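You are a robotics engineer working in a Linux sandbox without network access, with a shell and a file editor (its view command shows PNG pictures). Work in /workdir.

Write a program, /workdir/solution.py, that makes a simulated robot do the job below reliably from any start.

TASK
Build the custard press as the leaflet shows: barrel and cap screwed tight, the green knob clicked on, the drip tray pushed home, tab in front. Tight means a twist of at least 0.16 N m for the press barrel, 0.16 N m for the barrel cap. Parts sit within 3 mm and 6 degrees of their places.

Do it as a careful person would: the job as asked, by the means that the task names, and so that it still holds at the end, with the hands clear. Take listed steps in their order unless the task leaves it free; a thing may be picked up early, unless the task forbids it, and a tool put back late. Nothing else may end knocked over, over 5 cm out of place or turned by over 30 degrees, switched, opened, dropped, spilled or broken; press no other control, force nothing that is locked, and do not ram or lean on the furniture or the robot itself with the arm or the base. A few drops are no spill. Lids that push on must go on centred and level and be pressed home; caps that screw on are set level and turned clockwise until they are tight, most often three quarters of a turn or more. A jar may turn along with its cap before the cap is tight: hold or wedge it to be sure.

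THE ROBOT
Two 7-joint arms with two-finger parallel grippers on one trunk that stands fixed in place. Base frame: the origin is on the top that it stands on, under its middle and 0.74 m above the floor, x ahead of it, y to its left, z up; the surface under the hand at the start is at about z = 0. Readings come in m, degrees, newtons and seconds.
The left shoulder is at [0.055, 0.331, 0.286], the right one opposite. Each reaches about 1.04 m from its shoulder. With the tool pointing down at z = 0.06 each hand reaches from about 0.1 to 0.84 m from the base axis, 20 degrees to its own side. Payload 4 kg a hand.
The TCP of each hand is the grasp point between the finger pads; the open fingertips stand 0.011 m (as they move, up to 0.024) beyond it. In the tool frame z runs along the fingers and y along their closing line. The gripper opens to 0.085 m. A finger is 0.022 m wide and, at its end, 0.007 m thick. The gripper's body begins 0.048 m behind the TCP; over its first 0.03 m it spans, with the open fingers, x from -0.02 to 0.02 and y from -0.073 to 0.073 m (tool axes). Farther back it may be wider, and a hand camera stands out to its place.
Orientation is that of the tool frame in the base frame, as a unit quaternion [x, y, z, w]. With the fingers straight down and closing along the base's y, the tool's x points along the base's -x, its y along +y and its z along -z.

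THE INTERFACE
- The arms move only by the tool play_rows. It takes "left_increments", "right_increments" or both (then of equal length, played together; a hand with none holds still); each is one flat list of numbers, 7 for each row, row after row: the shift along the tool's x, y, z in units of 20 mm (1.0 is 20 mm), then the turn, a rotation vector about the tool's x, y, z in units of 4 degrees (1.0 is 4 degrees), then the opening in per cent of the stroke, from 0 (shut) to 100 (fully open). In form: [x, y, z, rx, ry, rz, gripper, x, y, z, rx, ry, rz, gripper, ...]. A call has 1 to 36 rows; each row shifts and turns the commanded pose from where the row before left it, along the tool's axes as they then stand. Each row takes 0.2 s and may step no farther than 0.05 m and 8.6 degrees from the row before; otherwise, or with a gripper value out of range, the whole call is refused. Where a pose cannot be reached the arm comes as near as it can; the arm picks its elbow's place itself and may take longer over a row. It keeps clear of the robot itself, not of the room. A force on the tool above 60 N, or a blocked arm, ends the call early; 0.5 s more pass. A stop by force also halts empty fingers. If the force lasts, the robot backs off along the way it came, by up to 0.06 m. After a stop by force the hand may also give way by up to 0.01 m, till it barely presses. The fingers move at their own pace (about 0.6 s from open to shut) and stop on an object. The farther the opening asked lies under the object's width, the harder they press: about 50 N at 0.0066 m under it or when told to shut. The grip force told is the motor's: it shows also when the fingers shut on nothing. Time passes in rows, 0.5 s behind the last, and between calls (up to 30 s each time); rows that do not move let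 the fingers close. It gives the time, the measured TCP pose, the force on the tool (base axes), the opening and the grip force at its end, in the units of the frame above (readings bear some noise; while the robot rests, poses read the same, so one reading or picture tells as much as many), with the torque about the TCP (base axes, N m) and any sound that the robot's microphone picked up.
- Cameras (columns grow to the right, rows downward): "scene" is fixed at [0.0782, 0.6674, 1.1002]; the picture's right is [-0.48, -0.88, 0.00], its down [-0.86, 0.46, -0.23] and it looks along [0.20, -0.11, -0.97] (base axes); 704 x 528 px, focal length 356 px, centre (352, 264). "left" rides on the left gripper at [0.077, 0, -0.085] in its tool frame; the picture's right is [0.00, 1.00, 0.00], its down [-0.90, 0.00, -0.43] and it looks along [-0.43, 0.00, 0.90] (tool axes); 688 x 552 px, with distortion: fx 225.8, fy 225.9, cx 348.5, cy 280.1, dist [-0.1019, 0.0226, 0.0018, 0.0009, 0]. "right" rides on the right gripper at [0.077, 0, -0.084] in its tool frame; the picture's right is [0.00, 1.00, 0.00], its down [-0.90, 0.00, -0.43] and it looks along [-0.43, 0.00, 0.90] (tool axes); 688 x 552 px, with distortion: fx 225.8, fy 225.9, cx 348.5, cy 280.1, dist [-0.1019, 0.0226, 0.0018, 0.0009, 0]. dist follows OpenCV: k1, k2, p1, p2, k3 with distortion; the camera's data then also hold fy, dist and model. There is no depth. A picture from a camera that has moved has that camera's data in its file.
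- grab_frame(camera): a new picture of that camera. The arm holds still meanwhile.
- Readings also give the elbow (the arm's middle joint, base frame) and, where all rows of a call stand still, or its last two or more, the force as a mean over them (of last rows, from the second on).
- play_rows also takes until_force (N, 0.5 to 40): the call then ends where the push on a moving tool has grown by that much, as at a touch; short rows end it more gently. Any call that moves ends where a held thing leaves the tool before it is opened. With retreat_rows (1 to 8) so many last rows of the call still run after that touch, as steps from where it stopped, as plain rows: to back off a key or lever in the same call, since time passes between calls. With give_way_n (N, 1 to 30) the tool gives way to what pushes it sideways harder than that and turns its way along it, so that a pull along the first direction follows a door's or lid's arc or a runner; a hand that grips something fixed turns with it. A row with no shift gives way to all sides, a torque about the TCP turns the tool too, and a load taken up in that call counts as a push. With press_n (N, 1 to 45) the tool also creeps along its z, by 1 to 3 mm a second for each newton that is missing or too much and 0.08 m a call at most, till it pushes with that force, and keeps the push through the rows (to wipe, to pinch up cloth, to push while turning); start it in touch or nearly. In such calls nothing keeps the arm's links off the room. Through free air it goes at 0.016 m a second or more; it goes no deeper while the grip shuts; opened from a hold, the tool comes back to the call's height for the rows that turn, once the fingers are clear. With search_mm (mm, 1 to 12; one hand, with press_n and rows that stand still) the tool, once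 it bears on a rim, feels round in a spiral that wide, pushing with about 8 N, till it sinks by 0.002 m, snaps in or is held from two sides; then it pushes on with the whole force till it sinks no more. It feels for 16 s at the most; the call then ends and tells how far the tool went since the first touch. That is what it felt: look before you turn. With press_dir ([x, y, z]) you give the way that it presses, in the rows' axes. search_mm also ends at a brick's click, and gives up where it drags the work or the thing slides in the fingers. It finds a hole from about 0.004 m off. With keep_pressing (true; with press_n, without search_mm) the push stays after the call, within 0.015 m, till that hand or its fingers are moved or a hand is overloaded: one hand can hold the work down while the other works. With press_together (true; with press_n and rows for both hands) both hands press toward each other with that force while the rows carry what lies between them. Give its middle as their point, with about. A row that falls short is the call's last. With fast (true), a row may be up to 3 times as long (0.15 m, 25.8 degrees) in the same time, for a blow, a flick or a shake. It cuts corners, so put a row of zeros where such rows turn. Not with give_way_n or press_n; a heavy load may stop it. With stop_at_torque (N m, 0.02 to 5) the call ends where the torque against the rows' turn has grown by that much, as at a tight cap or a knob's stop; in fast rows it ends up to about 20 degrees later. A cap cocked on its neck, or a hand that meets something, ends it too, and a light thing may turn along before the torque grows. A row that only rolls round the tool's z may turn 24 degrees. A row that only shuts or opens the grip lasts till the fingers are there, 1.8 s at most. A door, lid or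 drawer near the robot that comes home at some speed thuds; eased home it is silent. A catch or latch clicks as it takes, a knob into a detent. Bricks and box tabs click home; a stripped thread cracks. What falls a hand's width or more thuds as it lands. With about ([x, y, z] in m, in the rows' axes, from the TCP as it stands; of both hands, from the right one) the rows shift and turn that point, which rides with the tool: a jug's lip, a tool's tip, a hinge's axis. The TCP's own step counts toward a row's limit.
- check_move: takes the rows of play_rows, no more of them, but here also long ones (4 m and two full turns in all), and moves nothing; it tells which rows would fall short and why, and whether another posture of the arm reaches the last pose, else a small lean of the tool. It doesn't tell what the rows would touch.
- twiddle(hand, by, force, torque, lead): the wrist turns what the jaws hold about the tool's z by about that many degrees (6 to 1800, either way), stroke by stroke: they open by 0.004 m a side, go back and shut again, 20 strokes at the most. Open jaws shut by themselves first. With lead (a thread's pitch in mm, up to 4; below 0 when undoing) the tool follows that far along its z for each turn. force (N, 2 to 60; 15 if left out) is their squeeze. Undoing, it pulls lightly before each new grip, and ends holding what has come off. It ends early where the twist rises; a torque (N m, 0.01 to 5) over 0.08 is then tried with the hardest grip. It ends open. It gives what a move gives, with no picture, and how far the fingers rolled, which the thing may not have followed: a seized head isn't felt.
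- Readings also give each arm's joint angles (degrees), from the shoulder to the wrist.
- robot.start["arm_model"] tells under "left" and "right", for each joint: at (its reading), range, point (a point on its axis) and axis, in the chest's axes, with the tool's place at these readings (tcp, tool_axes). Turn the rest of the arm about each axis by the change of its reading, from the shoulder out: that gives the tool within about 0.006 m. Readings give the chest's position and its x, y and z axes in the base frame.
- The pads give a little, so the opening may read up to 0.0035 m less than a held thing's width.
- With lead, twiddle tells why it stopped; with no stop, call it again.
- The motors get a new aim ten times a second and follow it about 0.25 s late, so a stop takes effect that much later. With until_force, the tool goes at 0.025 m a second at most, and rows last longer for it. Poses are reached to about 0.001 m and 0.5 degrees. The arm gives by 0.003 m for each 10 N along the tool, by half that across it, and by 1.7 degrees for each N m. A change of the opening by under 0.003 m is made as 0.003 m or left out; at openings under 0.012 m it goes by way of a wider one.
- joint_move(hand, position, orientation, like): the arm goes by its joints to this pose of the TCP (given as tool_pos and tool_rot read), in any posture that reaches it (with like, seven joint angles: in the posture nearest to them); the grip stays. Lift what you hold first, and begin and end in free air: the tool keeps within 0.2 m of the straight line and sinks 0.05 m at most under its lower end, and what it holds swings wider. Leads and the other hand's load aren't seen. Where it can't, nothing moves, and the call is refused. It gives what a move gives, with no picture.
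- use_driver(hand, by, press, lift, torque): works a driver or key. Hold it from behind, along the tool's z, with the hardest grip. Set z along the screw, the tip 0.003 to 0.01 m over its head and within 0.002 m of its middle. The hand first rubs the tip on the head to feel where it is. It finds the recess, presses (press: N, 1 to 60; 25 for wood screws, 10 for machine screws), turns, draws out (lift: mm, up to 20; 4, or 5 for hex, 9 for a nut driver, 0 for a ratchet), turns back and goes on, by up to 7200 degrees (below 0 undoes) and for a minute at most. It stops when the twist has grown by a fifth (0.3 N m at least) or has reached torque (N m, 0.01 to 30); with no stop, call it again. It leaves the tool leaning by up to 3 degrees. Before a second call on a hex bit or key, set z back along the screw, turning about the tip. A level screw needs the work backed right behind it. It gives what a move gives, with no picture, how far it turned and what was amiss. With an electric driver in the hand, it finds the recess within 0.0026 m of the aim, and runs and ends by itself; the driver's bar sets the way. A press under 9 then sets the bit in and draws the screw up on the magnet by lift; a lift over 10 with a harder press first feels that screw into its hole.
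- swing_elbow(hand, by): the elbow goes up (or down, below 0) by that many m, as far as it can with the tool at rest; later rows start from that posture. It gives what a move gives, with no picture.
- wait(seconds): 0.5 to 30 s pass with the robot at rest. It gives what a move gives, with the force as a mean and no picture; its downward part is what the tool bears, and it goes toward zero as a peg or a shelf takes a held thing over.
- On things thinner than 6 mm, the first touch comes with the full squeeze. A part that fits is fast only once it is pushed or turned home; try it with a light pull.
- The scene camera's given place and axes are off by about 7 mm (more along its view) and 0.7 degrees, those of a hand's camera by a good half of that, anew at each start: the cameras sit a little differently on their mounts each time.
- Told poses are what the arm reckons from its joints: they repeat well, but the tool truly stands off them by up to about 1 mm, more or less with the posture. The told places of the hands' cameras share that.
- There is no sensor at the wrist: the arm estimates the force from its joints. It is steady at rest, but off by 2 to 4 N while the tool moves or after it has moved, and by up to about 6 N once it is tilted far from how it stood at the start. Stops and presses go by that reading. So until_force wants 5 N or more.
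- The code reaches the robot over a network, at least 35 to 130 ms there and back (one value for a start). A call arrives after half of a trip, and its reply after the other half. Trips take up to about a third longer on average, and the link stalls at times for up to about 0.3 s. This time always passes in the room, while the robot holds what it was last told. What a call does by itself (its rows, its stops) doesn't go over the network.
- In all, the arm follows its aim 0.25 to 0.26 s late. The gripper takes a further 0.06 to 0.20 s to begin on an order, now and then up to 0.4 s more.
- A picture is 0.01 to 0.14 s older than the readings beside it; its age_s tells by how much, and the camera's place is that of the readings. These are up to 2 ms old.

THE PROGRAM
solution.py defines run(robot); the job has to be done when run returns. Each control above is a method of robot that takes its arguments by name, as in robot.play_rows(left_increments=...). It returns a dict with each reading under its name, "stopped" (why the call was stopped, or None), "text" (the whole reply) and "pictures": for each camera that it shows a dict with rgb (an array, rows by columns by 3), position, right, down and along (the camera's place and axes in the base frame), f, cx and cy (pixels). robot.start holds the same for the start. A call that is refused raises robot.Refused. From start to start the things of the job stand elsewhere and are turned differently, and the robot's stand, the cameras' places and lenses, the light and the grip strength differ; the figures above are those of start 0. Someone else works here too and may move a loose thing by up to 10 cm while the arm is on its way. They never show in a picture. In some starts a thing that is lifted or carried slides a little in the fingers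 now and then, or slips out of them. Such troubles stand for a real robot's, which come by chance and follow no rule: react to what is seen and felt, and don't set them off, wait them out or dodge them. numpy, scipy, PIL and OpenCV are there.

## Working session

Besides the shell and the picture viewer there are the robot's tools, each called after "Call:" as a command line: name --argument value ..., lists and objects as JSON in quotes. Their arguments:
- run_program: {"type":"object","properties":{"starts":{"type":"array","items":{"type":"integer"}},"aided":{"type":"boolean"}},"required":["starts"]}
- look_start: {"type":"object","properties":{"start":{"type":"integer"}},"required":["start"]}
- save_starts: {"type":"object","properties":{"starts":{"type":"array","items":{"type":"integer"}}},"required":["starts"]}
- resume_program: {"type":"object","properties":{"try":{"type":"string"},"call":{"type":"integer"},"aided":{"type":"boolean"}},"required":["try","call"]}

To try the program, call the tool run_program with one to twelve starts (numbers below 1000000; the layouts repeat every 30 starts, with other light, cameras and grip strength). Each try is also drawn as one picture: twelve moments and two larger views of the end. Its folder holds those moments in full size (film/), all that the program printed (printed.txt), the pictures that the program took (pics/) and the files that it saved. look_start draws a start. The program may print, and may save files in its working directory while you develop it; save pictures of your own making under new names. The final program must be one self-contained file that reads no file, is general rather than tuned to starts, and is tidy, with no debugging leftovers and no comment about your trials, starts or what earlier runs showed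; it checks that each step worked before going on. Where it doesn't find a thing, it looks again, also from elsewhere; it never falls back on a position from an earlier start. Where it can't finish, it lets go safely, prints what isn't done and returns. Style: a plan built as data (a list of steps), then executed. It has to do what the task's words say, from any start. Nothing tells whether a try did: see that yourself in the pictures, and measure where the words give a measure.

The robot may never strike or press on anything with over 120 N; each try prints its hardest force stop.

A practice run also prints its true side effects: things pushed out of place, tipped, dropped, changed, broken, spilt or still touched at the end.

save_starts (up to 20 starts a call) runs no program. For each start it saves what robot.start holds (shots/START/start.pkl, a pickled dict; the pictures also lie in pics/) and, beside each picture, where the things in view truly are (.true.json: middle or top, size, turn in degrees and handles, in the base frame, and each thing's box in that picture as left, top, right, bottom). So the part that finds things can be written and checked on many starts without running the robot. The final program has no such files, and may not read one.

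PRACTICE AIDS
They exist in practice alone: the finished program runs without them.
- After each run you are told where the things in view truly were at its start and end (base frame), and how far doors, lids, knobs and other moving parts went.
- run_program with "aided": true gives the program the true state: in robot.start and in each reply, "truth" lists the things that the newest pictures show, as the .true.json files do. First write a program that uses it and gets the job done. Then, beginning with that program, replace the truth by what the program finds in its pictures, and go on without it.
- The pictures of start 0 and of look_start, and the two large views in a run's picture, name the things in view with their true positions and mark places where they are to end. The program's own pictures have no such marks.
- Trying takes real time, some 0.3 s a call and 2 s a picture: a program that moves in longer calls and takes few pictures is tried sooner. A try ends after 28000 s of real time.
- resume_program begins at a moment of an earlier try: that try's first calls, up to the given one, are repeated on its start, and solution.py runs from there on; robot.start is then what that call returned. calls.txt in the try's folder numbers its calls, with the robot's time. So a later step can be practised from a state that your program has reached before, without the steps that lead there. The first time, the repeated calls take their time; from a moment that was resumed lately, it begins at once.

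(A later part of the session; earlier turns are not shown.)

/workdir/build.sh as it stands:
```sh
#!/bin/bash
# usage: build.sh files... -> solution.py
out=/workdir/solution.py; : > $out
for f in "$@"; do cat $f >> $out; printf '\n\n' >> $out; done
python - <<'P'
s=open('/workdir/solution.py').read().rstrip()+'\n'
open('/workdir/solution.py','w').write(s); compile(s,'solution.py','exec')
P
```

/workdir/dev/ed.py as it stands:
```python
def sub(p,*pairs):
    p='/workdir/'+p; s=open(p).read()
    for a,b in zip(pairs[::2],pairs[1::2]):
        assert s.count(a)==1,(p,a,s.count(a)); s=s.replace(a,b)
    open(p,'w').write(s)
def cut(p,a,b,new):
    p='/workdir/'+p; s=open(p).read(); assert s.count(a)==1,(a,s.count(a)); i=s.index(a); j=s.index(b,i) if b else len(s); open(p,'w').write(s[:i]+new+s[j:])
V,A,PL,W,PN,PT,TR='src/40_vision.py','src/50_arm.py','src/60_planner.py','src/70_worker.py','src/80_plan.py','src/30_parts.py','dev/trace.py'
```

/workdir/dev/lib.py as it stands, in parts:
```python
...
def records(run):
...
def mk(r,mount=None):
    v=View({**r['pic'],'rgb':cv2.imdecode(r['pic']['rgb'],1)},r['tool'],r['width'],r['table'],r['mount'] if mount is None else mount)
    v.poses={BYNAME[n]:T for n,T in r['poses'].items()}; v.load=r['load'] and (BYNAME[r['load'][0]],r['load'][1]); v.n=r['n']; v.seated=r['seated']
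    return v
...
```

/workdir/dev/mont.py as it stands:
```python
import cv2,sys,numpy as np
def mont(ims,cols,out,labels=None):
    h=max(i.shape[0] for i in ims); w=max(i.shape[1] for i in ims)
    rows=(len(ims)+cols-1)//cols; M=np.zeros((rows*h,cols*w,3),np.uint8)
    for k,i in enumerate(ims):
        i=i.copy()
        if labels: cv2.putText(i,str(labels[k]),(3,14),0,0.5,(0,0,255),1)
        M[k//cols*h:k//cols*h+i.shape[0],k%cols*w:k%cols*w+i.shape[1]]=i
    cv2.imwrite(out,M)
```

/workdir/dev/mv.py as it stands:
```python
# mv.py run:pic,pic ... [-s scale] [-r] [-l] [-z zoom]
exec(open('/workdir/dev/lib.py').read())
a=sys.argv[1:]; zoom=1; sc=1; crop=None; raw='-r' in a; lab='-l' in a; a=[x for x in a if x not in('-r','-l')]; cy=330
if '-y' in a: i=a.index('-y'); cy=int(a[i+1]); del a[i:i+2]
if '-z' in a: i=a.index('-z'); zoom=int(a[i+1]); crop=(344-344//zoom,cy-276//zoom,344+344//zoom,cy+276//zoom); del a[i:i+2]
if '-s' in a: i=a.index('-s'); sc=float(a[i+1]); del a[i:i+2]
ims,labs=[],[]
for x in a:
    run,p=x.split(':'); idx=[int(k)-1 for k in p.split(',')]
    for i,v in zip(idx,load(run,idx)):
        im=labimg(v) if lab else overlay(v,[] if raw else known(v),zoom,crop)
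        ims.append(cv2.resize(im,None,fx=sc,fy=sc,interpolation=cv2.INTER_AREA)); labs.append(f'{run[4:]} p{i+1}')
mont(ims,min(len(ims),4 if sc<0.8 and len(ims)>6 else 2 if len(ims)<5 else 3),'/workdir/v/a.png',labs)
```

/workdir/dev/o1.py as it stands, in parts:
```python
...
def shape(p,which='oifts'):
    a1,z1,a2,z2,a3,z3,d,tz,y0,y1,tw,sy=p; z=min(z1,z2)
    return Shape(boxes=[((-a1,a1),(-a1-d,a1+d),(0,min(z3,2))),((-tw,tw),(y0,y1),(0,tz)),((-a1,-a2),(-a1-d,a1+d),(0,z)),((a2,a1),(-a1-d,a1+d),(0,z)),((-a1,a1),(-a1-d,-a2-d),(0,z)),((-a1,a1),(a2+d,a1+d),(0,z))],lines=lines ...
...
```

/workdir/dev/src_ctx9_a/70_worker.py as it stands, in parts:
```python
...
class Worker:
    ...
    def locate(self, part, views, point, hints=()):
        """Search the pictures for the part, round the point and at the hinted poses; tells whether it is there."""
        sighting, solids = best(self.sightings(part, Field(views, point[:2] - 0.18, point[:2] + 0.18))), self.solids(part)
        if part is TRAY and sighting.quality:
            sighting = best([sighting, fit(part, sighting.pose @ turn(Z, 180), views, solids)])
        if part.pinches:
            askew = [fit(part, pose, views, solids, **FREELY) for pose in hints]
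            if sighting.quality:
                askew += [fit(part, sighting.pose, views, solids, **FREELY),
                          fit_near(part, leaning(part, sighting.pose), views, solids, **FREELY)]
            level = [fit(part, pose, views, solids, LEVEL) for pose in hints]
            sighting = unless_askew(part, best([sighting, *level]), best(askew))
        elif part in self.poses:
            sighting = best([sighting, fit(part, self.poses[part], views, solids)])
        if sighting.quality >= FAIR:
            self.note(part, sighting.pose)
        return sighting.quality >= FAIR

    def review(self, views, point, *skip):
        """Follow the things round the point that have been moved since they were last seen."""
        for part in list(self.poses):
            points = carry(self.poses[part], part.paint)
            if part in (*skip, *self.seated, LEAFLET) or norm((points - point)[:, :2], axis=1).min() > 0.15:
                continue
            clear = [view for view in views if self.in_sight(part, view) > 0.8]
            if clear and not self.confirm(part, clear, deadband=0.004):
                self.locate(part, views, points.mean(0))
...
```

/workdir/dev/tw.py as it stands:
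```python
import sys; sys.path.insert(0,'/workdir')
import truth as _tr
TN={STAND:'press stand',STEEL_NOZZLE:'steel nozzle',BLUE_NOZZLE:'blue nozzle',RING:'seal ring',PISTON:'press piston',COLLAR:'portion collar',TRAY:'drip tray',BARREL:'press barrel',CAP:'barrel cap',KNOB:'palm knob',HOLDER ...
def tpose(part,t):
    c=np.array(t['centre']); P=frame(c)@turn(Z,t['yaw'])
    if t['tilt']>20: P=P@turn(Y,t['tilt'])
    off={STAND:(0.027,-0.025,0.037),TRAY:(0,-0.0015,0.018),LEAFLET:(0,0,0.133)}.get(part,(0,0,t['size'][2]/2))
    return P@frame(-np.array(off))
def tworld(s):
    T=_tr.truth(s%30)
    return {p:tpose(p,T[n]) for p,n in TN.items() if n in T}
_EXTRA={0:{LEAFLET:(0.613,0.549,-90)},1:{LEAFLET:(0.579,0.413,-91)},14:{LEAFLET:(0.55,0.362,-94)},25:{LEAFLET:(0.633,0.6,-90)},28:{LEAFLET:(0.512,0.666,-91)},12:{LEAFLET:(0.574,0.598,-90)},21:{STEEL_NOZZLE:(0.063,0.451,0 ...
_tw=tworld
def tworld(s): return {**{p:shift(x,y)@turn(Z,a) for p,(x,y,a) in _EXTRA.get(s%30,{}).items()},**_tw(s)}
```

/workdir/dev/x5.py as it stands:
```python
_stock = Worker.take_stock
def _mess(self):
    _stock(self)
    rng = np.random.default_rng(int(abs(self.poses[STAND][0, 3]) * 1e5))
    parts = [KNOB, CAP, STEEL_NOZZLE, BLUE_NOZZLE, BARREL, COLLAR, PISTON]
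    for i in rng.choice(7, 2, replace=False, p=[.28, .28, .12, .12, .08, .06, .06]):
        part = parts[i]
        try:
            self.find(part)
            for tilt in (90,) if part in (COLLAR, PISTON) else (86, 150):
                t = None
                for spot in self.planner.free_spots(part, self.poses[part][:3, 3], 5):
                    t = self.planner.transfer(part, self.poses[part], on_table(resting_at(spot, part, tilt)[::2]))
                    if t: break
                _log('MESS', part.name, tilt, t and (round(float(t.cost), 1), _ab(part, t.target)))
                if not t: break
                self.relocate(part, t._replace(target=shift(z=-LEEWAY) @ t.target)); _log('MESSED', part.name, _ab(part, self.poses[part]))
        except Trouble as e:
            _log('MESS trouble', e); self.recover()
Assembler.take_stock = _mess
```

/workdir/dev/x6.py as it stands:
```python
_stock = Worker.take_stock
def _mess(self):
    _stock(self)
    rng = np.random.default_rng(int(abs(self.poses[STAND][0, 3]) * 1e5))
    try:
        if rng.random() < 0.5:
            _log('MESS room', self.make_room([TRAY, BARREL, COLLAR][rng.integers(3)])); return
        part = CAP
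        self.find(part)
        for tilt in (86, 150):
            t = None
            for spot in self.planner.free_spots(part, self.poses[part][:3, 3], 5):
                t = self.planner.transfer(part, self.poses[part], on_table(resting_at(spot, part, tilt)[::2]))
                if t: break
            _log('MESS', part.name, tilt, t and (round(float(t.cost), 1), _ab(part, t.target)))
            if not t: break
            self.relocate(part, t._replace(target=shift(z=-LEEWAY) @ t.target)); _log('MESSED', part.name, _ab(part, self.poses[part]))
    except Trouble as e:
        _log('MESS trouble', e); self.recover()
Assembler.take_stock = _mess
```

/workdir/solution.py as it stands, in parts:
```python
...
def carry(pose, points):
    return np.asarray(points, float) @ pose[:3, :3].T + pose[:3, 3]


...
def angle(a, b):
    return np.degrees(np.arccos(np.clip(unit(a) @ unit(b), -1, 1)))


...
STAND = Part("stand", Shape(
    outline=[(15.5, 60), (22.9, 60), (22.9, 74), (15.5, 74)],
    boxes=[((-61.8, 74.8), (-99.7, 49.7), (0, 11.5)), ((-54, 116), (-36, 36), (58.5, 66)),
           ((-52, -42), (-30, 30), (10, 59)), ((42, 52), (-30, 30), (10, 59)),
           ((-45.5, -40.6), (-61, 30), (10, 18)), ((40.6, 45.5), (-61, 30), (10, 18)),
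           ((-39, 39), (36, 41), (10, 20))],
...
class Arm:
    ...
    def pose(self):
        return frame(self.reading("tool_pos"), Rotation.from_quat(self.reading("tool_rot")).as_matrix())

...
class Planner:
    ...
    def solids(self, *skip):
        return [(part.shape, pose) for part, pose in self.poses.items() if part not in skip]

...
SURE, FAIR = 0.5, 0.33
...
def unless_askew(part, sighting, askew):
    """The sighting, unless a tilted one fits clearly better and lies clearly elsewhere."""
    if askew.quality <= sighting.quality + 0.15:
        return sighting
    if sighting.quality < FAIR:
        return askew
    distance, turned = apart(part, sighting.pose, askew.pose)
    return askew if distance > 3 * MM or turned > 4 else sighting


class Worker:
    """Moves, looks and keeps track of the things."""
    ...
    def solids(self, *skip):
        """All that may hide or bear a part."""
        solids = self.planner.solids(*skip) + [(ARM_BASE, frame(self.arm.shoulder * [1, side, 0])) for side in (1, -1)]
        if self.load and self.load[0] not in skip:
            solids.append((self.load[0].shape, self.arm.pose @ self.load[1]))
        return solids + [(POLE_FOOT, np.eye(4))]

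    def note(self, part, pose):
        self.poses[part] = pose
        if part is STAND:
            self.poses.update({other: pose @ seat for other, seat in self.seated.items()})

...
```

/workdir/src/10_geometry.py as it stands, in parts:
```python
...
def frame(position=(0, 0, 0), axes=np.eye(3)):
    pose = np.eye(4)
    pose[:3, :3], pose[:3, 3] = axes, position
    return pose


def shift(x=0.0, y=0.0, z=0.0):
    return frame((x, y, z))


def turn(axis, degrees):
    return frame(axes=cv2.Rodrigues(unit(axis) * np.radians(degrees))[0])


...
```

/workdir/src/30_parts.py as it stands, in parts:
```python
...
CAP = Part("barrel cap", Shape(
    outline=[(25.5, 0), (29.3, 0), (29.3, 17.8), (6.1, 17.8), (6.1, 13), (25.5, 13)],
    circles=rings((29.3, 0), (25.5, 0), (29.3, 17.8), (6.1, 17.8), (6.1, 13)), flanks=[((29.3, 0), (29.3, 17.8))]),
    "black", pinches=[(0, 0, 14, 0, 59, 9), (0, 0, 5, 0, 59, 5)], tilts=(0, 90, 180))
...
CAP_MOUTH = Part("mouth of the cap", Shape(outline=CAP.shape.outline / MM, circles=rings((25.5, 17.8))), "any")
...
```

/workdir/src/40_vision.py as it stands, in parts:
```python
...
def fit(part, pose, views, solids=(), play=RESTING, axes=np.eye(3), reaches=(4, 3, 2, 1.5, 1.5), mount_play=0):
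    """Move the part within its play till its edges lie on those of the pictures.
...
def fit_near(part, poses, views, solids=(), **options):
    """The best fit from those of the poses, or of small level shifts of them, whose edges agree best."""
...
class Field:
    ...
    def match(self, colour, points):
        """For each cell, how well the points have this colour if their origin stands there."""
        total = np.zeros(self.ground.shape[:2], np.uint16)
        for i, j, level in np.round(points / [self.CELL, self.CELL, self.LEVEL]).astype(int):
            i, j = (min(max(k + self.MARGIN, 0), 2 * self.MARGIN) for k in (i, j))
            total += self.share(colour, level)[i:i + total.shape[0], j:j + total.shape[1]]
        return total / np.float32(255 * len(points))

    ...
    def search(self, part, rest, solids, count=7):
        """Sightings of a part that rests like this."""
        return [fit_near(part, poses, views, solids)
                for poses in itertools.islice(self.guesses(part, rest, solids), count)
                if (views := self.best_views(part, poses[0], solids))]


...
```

```bash
cd /workdir && awk '/assemble barrel cap$/{c++} c>=1' runs/037_start93/log.txt | grep -E "locate|sightings|inspect|grasp" | cut -c1-200 | head -24; grep -E "p(2[3-9]|30) " runs/037_start104/log.txt | grep -E "locate|sightings|inspect|grasp"| cut -c1-200;  grep -E " p1[678] " runs/037_start119/log.txt | cut -c1-250; python dev/mv.py 037_start93:99,100,106,107 037_start104:29,30 037_start119:17,18 -s 0.7
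```

```text
[446 p93 775s c90]    sightings barrel cap -> 0.76 [278.7 800.7  17.8] tilt 180.0 yaw -180 | 0.74 [278.8 800.7   0. ] tilt 0.0 yaw 0 next [0.17, 0.13, 0.02]
[446 p93 775s c91]    locate barrel cap -> True [278.7 800.7  17.8] tilt 180.0 yaw -180
[459 p96 825s c124]    grasp barrel cap -> cost 9.3 lean 45/135 w 58.0 held [-3.4 -0.1 10.5]
[461 p97 827s c125]    inspect  -> q 0.92 took [-0. -0.  0.] p0.0 at [-177.9  -22.9   48. ] tilt 179.9 ERR [-2.6 -0.8  2.4] tilt 180
[466 p98 835s c125]    inspect  -> q 0.61 0.82 took [ 0.  -0.  -0.1] p-0.0 at [-182.   -28.    93.2] tilt 90.0 ERR [-2.1 -0.5  1.9] tilt 90
[479 p100 858s c127]    sightings barrel cap -> 0.59 [293.5 810.1  29.3] tilt 90.0 yaw 151 | 0.09 [287.5 811.4  17.8] tilt 180.0 yaw -180 next [0.08, 0.04, 0.03]
[479 p100 858s c128]    locate barrel cap -> True [293.5 810.1  29.3] tilt 90.0 yaw 151
[491 p103 880s c131]    grasp barrel cap -> cost 4.3 lean 46/45 w 58.4 held [10.4  0.3 19.7]
[493 p104 883s c131]    inspect  -> q 0.94 took [ 0. -0. -0.] p0.0 at [-184.9   -7.    60. ] tilt 90.1 ERR [-0.6 -0.5 -0.7] tilt 90
[498 p105 891s c132]    inspect  -> q 0.85 took [-0.1  0.  -0.1] p-0.2 at [-176.6  -19.9   64.2] tilt 0.1 ERR [-0.6 -0.3 -0.9] tilt 180
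[511 p107 910s c134]    sightings barrel cap -> 0.75 [279.4 801.8  17.8] tilt 180.0 yaw 180 | 0.73 [279.3 801.7   0. ] tilt 0.0 yaw -0 next [0.13, 0.04, 0.04]
[511 p107 910s c134]    locate barrel cap -> True [279.4 801.8  17.8] tilt 180.0 yaw 180
[524 p110 956s c163]    grasp barrel cap -> cost 9.3 lean 45/135 w 58.0 held [-2.4 -0.5 10.2]
[526 p111 958s c163]    inspect  -> q 0.92 took [-0.1  0.   0.1] p0.0 at [-180.1  -23.2   47.5] tilt 179.9 ERR [-2.4 -0.8  3. ] tilt 180
[531 p112 966s c164]    inspect  -> q 0.70 took [-0.  0.  0.] p-0.0 at [-181.4  -28.2   94.1] tilt 89.9 ERR [-1.6 -1.3  2.2] tilt 90
[544 p114 988s c165]    sightings barrel cap -> 0.55 [275.6 813.6  29.3] tilt 90.0 yaw -29 | 0.08 [283.9 807.3   0. ] tilt 0.0 yaw 0 next [0.07, 0.04, 0.03]
[544 p114 988s c166]    locate barrel cap -> True [275.6 813.6  29.9] tilt 90.0 yaw -29
[556 p117 1011s c169]    grasp barrel cap -> cost 4.1 lean 48/45 w 57.2 held [ 9.2 -0.  20.4]
[558 p118 1013s c169]    inspect  -> q 0.91 took [ 0. -0.  0.] p0.0 at [-188.7  -24.3   59.7] tilt 89.9 ERR [ 1.1  0.2 -0.1] tilt 90
[562 p119 1024s c169]    inspect  -> q 0.87 took [-0.   0.  -0.1] p-0.1 at [-176.7  -20.6   64.2] tilt 0.1 ERR [-2.  -0.4  0.5] tilt 0
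[575 p121 1045s c172]    sightings barrel cap -> 0.78 [280.6 802.7   0. ] tilt 0.0 yaw 0 | 0.41 [280.6 802.6  17.8] tilt 180.0 yaw 180 next [0.15, 0.03, 0.03]
[575 p121 1045s c173]    locate barrel cap -> True [280.7 802.8   0.7] tilt 0.0 yaw 0
[587 p124 1062s c173]    grasp barrel cap -> cost 0.3 lean 0/0 w 57.2 held [-0.3  0.  24.1]
[589 p125 1064s c173]    inspect  -> q 0.85 took [ 0. -0.  0.] p-0.0 at [-177.1  -20.    31.3] tilt 0.0 ERR [ 0.2 -0.6 -0.2] tilt 0
[104 p23 188s c54]   inspect  -> q 0.79 took [ 0. -0.  0.] p0.1 at [ 261.4 -241.8   93.9] tilt 86.0 ERR [ 0.4 -0.7  0. ] tilt 86
[117 p25 208s c56]   sightings barrel cap -> 0.63 [ 19.4 641.6  29.3] tilt 90.0 yaw -1 | 0.07 [ 24.4 639.5   0. ] tilt 0.0 yaw 0 next [0.06, 0.05, 0.05]
[117 p25 208s c56]   locate barrel cap -> True [ 19.4 641.6  29.3] tilt 90.0 yaw -1
[129 p28 233s c58]   grasp barrel cap -> cost 3.0 lean 32/115 w 58.8 held [-12.8   0.6   4.1]
[131 p29 235s c58]   inspect  -> q 0.93 took [-0. -0.  0.] p-0.0 at [ 255.4 -184.5   58.7] tilt 90.0 ERR [-0.   1.5 -0.2] tilt 90
[135 p30 244s c59]   inspect  -> q 0.86 took [-0.  0.  0.] p-0.0 at [ 250.1 -239.7   94.2] tilt 149.9 ERR [-0.4  0.6 -0.4] tilt 150
[77 p16 137s c43]   sightings barrel cap -> 0.66 [501.8 312.    0. ] tilt 0.0 yaw 0 | 0.37 [501.7 312.   17.8] tilt 180.0 yaw -180 next [0.13, 0.03, 0.02]
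[77 p16 137s c44]   locate barrel cap -> True [501.8 312.    0. ] tilt 0.0 yaw 0
[77 p16 137s c45]  MESS barrel cap 86 (3.9, '[385.  507.4  33.2] tilt 86.0 yaw 23')
[77 p16 137s c45]  pick barrel cap
[82 p17 153s c45]   confirm barrel cap -> True q 0.77 moved [-6.5 -2.2]
[84 p17 158s c46]     . play_rows {'until_force': 9} ["stopped in row 12 (left hand): the force on the tool changed by as much as was asked; the commanded pose now lies on the row's line, as far along as the tool got"] F [-1.1 -0.9 -1.2]
[84 p17 158s c46]   !! grasp the hand met something on its way to the barrel cap
[84 p17 158s c46]   !! pick the hand met something on its way to the barrel cap
[84 p17 158s c46]  MESS trouble the hand met something on its way to the barrel cap
[84 p17 158s c46]  recover 
[86 p17 160s c46]  assemble drip tray
[86 p17 160s c46]   find drip tray
```

View /workdir/v/a.png

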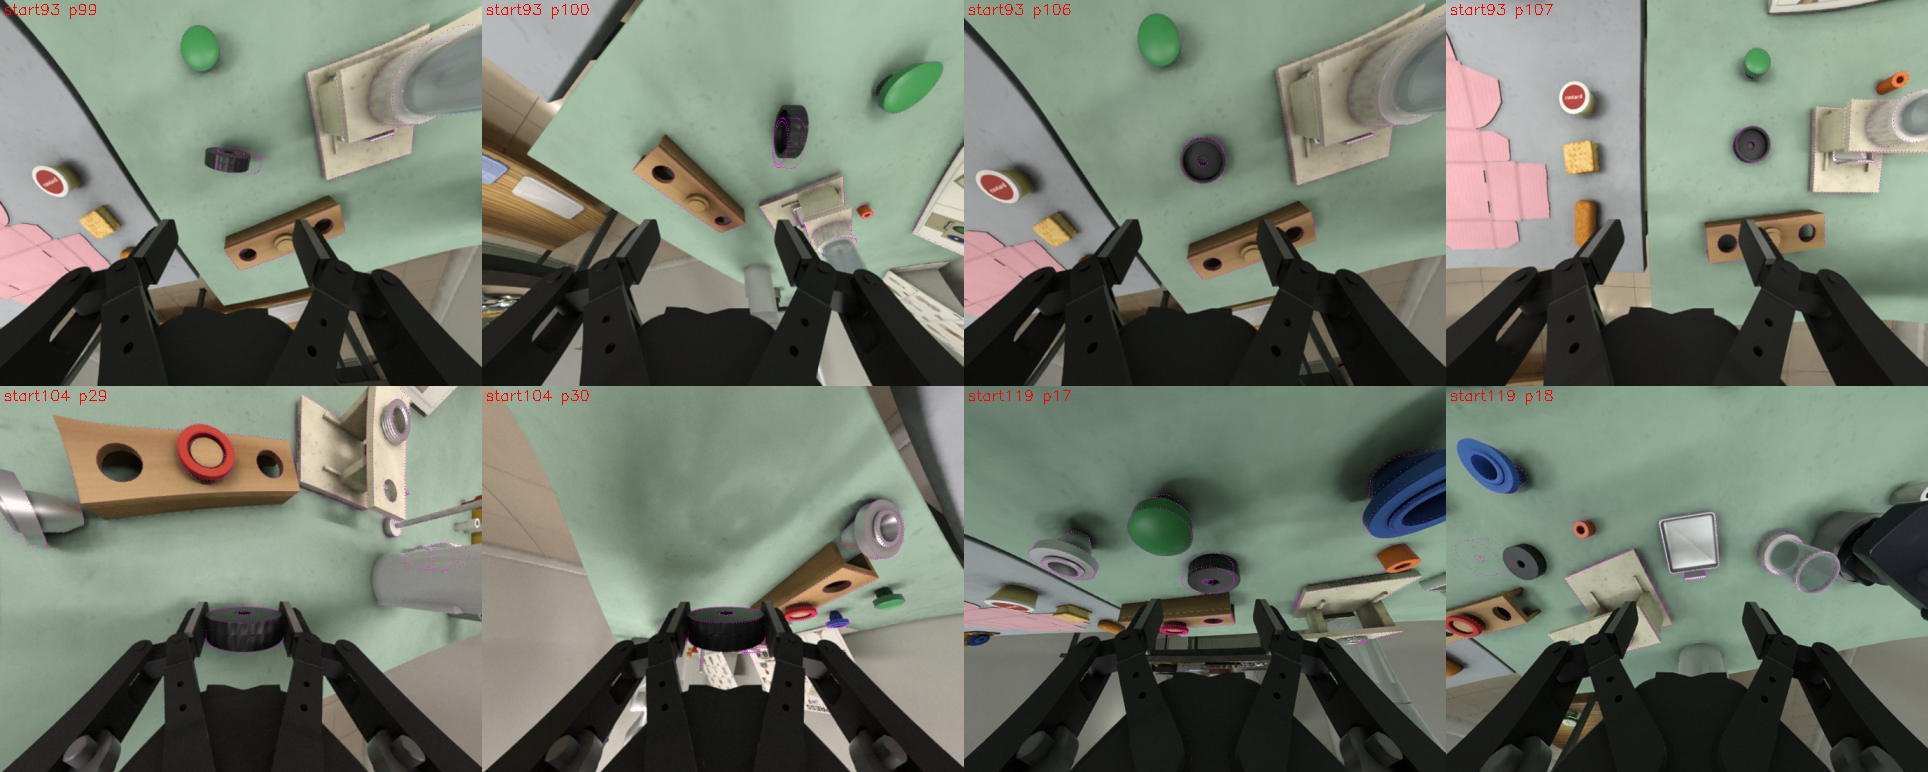

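```bash
cd /workdir && cat > dev/c3.py <<'E'
exec(open('/workdir/dev/lib.py').read())
def tru(r,tn):
    t=r['truth']; t=t.get('things',[]) if isinstance(t,dict) else t
    t=next((x for x in t if x['name']==tn),None); return t and (np.array(t['centre'])*1000,t['tilt'])
R=records('037_start119')
for p in (16,17,18,19): print(p,R[p-1]['poses']['barrel cap'][:3,3]*1000,tru(R[p-1],'barrel cap'),tru(R[p-1],'palm knob'),R[p-1]['poses']['knob'][:3,3]*1000)
R=records('037_start104'); V=[mk(R[i]) for i in (30,31)]; print(tru(R[31],'barrel cap'))
s=fit_near(CAP,[shift(.0351,.6107,0)],V); print(s.quality, fit(CAP_MOUTH,s.pose,V,(),np.zeros(6),reaches=[1.5]).quality)
E
python dev/c3.py; grep -E "p3[12] " runs/037_start104/log.txt | cut -c1-200; grep -E "^8[0-6] " runs/037_start119/joints.txt; python dev/mv.py 037_start104:31,32 -z 2 -y 260 -r
```

```text
16 [503.1 312.5   0. ] (array([502., 312.,   9.]), 0) (array([568., 259.,  16.]), 0) [569.8 258.5   0. ]
17 [501.8 312.    0. ] (array([483., 304.,   9.]), 0) (array([568., 259.,  16.]), 0) [569.8 258.5   0. ]
18 [495.3 309.8   0. ] (array([432., 284.,   9.]), 0) (array([568., 259.,  16.]), 0) [569.8 258.5   0. ]
19 [495.3 309.8   0. ] (array([432., 284.,   9.]), 0) (array([568., 259.,  16.]), 0) [569.8 258.5   0. ]
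(array([ 29., 699.,   9.]), 180)
0.0 0.006653879480436482
[149 p32 267s c59]   confirm steel nozzle -> True q 0.48 moved [0. 0.]
[149 p32 267s c61]   sightings barrel cap -> 0.68 [ 28.9 698.1   0. ] tilt 0.0 yaw -0 | 0.63 [ 28.9 698.1  17.8] tilt 180.0 yaw 180 next [0.15, 0.04, 0.04]
[149 p32 267s c62]   locate barrel cap -> True [ 28.9 698.1  17.8] tilt 180.0 yaw 180
[149 p32 267s c62]  MESSED barrel cap [ 28.9 698.1  17.8] tilt 180.0 yaw 180
[149 p32 267s c62]  assemble drip tray
[149 p32 267s c62]   find drip tray
80 joint_move [20 47  0 70 21 90 34] [521.7 277.2 169.7] w 75.2 F [-1.6 -2.7  1.1] 
81 play_rows [21 55  0 74 22 80 30] [521.4 277.4  70.6] w 75.2 F [-1.7 -3.4 -1.5] 
83 play_rows [21 55  0 76 22 79 30] [515.6 275.1  71.1] w 75.2 F [-1.  -0.5 -2.2] 
84 play_rows [19 56  1 81 23 72 28] [502.  299.7  31.8] w 75.2 F [-1.1 -0.9 -1.2] 
85 play_rows [19 56  1 81 23 72 28] [502.1 299.6  31.9] w 85.3 F [-1.1 -1.  -1.2] 
86 play_rows [21 54  0 74 21 81 30] [519.5 269.2  80.9] w 85.3 F [-1.5 -1.1 -1.4] 
```

View /workdir/v/a.png

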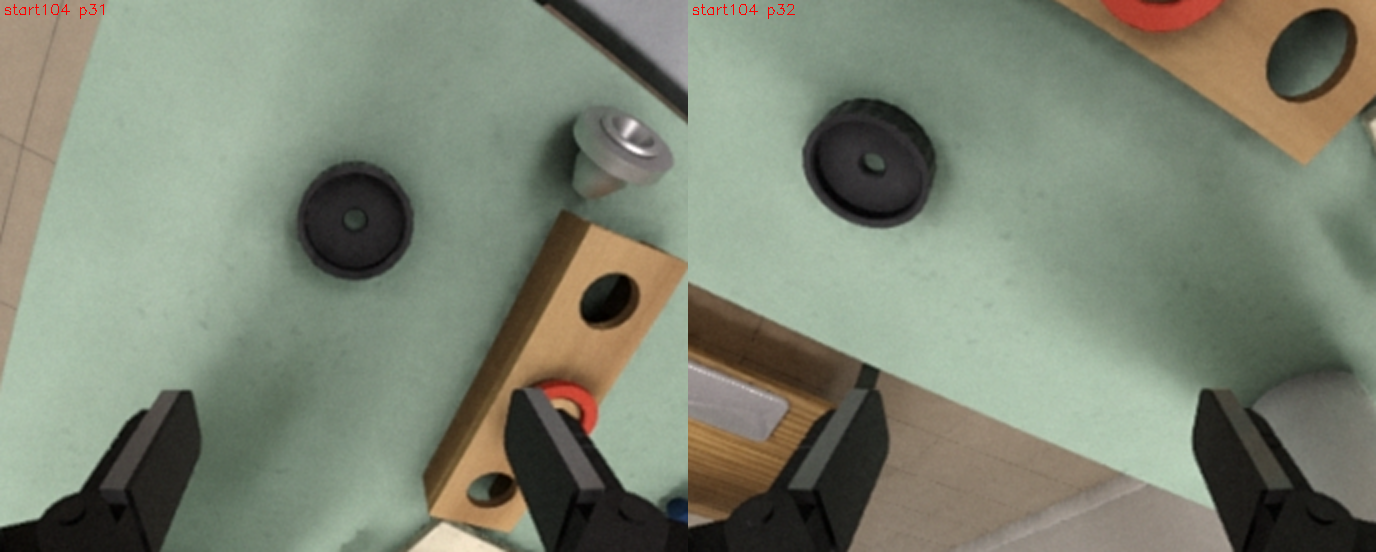

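```bash
cd /workdir && cat > dev/c3.py <<'E'
exec(open('/workdir/dev/lib.py').read())
def tru(r,tn):
    t=r['truth']; t=t.get('things',[]) if isinstance(t,dict) else t
    t=next((x for x in t if x['name']==tn),None); return t and (np.array(t['centre'])*1000,t['tilt'])
R=records('037_start97'); V=[mk(R[i]) for i in (28,29)]; print(tru(R[29],'barrel cap'),tru(R[27],'barrel cap'))
s=fit_near(CAP,[shift(.0351,.6107,0)],V); print(s.quality, fit(CAP_MOUTH,s.pose,V,(),np.zeros(6),reaches=[1.5]).quality)
E
python dev/c3.py; grep -E "p(2[2-9]|30) " runs/037_start97/log.txt | grep -E "locate|inspect" | cut -c1-200
```

```text
(array([ 35., 611.,   9.]), 0) (array([ 36., 608.,  85.]), 30)
0.7041135086938206 0.03254520729759149
[110 p23 190s c48]   locate barrel cap -> True [ 46.2 616.7  29.3] tilt 90.0 yaw 179
[124 p27 209s c50]   inspect  -> q 0.81 took [-0.  0.  0.] p-0.0 at [-270.7 -320.1   60.4] tilt 90.0 ERR [ 0.8 -0.5 -0.1] tilt 90
[128 p28 219s c50]   inspect  -> q 0.77 took [-0. -0.  0.] p-0.0 at [-262.  -335.9   93.3] tilt 150.1 ERR [-0.6 -0.7 -0.5] tilt 30
[142 p30 241s c53]   locate barrel cap -> True [ 35.1 610.7   0. ] tilt 0.0 yaw 0
```

```bash
cd /workdir && cat > dev/c3.py <<'E'
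exec(open('/workdir/dev/lib.py').read())
import re
for run in sys.argv[1:]:
    L=open(f'/workdir/runs/{run}/log.txt').read().split('\n'); R=None
    for i,l in enumerate(L):
        m=re.match(r'\[\d+ p(\d+) .*locate barrel cap -> True .* tilt (8|9)\d\.',l)
        if not m: continue
        R=R or records(run); p=int(m.group(1)); V=[mk(R[i]) for i in (p-2,p-1)]; T=R[p]['poses'].get('barrel cap')
        if T is None: continue
        F=T@frame(2*CAP.shape.middle)@turn(Y,180)
        nx=[x for x in L[i:] if 'inspect' in x][1]; m=re.search(r'tilt (\S+) ERR.*tilt (\d+)',nx)
        print(run,p,'%.2f %.2f'%tuple(fit(CAP,U,V).quality for U in (T,F)),'mouth %.2f %.2f'%tuple(fit(CAP_MOUTH,U,V,(),np.zeros(6),reaches=[1.5]).quality for U in (T,F)), m and m.groups())
E
ls runs | grep -E "^03[567]" | xargs -n 9 -P 4 python dev/c3.py
```

```text
036_start55 25 0.70 0.67 mouth 0.50 0.57 ('150.0', '150')
036_start55 125 0.67 0.66 mouth 0.27 0.53 ('0.1', '0')
036_start56 26 0.71 0.70 mouth 0.27 0.47 ('149.8', '150')
037_start93 23 0.63 0.67 mouth 0.50 0.35 ('150.1', '150')
037_start93 100 0.62 0.60 mouth 0.22 0.14 ('0.1', '180')
037_start93 114 0.61 0.62 mouth 0.17 0.18 ('0.1', '0')
037_start97 23 0.67 0.70 mouth 0.55 0.51 ('150.1', '30')
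037_start98 23 0.66 0.61 mouth 0.00 0.69 ('149.7', '150')
037_start98 103 0.67 0.63 mouth 0.16 0.74 ('0.2', '2')
037_start99 23 0.71 0.64 mouth 0.00 0.59 ('150.2', '150')
037_start99 107 0.66 0.63 mouth 0.06 0.53 ('0.2', '0')
036_start46 23 0.75 0.73 mouth 0.47 0.51 ('150.0', '150')
036_start46 121 0.69 0.68 mouth 0.13 0.76 ('0.2', '0')
036_start47 23 0.69 0.66 mouth 0.33 0.43 ('150.1', '150')
036_start47 116 0.69 0.67 mouth 0.22 0.81 ('0.2', '0')
036_start50 23 0.77 0.77 mouth 0.00 0.60 ('150.2', '150')
036_start50 136 0.72 0.74 mouth 0.49 0.00 ('0.2', '0')
036_start52 23 0.65 0.61 mouth 0.00 0.39 ('149.9', '150')Traceback (most recent call last):
  File "/workdir/dev/c3.py", line 11, in <module>
    nx=[x for x in L[i:] if 'inspect' in x][1]; m=re.search(r'tilt (\S+) ERR.*tilt (\d+)',nx)
       ~~~~~~~~~~~~~~~~~~~~~~~~~~~~~~~~~~~~^^^
IndexError: list index out of range
```

```bash
cd /workdir && python - <<'E'
exec(open('dev/ed.py').read())
sub(W,'''        if sighting.quality < FAIR:
            return False
        self.note(part, sighting.pose)
        if part is CAP and fit(CAP_MOUTH, sighting.pose, views, solids, np.zeros(6), reaches=[1.5]).quality >= FAIR:
            self.note(part, sighting.pose @ frame(2 * part.shape.middle) @ turn(Y, 180))
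        return True
''','''        if sighting.quality >= FAIR:
            self.note(part, self.cap_way_round(sighting.pose, views) if part is CAP else sighting.pose)
        return sighting.quality >= FAIR

    def cap_way_round(self, pose, views):
        """This pose of the cap or its reverse. Lying flat, it is told by its rim; on edge it faces as it did."""
        if abs(pose[2, 2]) > 0.5:
            reverse = fit(CAP_MOUTH, pose, views, self.solids(CAP), np.zeros(6), reaches=[1.5]).quality >= FAIR
        else:
            reverse = angle(pose[:3, 2], self.poses.get(CAP, pose)[:3, 2]) > 135
        return pose @ frame(2 * CAP.shape.middle) @ turn(Y, 180) if reverse else pose
''')
E
cat > dev/x7.py <<'E'
_x5 = open('/workdir/dev/x5.py').read() if False else None
E
rm dev/x7.py
python - <<'E'
a=open('/workdir/dev/x5.py').read().replace('_stock = Worker.take_stock\n','').replace('def _mess(self):\n    _stock(self)\n','def _mess5(self):\n').replace('Assembler.take_stock = _mess\n','')
b=open('/workdir/dev/x6.py').read().replace("    try:\n        if rng.random() < 0.5:","    if min(norm(carry(self.poses[STAND], [0.027, -0.025, 0])[:2] - p) for p in np.array([(0.406, 0.182), (0.405, 0.139)])) > 0.006: return _mess5(self)\n    try:\n        if rng.random() < 0.5:")
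open('/workdir/dev/x7.py','w').write(a+b)
E
./build.sh src/[1-8]0*.py dev/trace.py dev/x7.py; tail -48 solution.py | head -30
```

```text
_wrap(Assembler, 'grasp', lambda s, r, p, part, t: 'cost %.1f lean %.0f/%.0f w %.1f held %s' % (t.cost, angle(t.pick[:3, 2], -Z), angle(t.grip.pose[:3, 2], -Z), s.arm.width * 1000, s.load[1][:3, 3] * 1000), quiet=True)
_wrap(Assembler, 'insert', lambda s, r, p, st: _rel(s.arm.pose @ s.load[1]))
_wrap(Arm, 'press', lambda s, r, p, *a, **k: _rel(s.pose @ _S['w'].load[1]) if _S['w'].load else None, quiet=True)
_chk = Assembler.check
def _check(s, step):
    try: _chk(s, step)
    finally: _log('check', step.part.name, *['q %.2f %s' % (x.quality, _rel(x.pose)) for _, x in _FITS[-2:]], 'MB', resource.getrusage(0).ru_maxrss // 1024)
Assembler.check = _check


def _mess5(self):
    rng = np.random.default_rng(int(abs(self.poses[STAND][0, 3]) * 1e5))
    parts = [KNOB, CAP, STEEL_NOZZLE, BLUE_NOZZLE, BARREL, COLLAR, PISTON]
    for i in rng.choice(7, 2, replace=False, p=[.28, .28, .12, .12, .08, .06, .06]):
        part = parts[i]
        try:
            self.find(part)
            for tilt in (90,) if part in (COLLAR, PISTON) else (86, 150):
                t = None
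                for spot in self.planner.free_spots(part, self.poses[part][:3, 3], 5):
                    t = self.planner.transfer(part, self.poses[part], on_table(resting_at(spot, part, tilt)[::2]))
                    if t: break
                _log('MESS', part.name, tilt, t and (round(float(t.cost), 1), _ab(part, t.target)))
                if not t: break
                self.relocate(part, t._replace(target=shift(z=-LEEWAY) @ t.target)); _log('MESSED', part.name, _ab(part, self.poses[part]))
        except Trouble as e:
            _log('MESS trouble', e); self.recover()
_stock = Worker.take_stock
def _mess(self):
    _stock(self)
```

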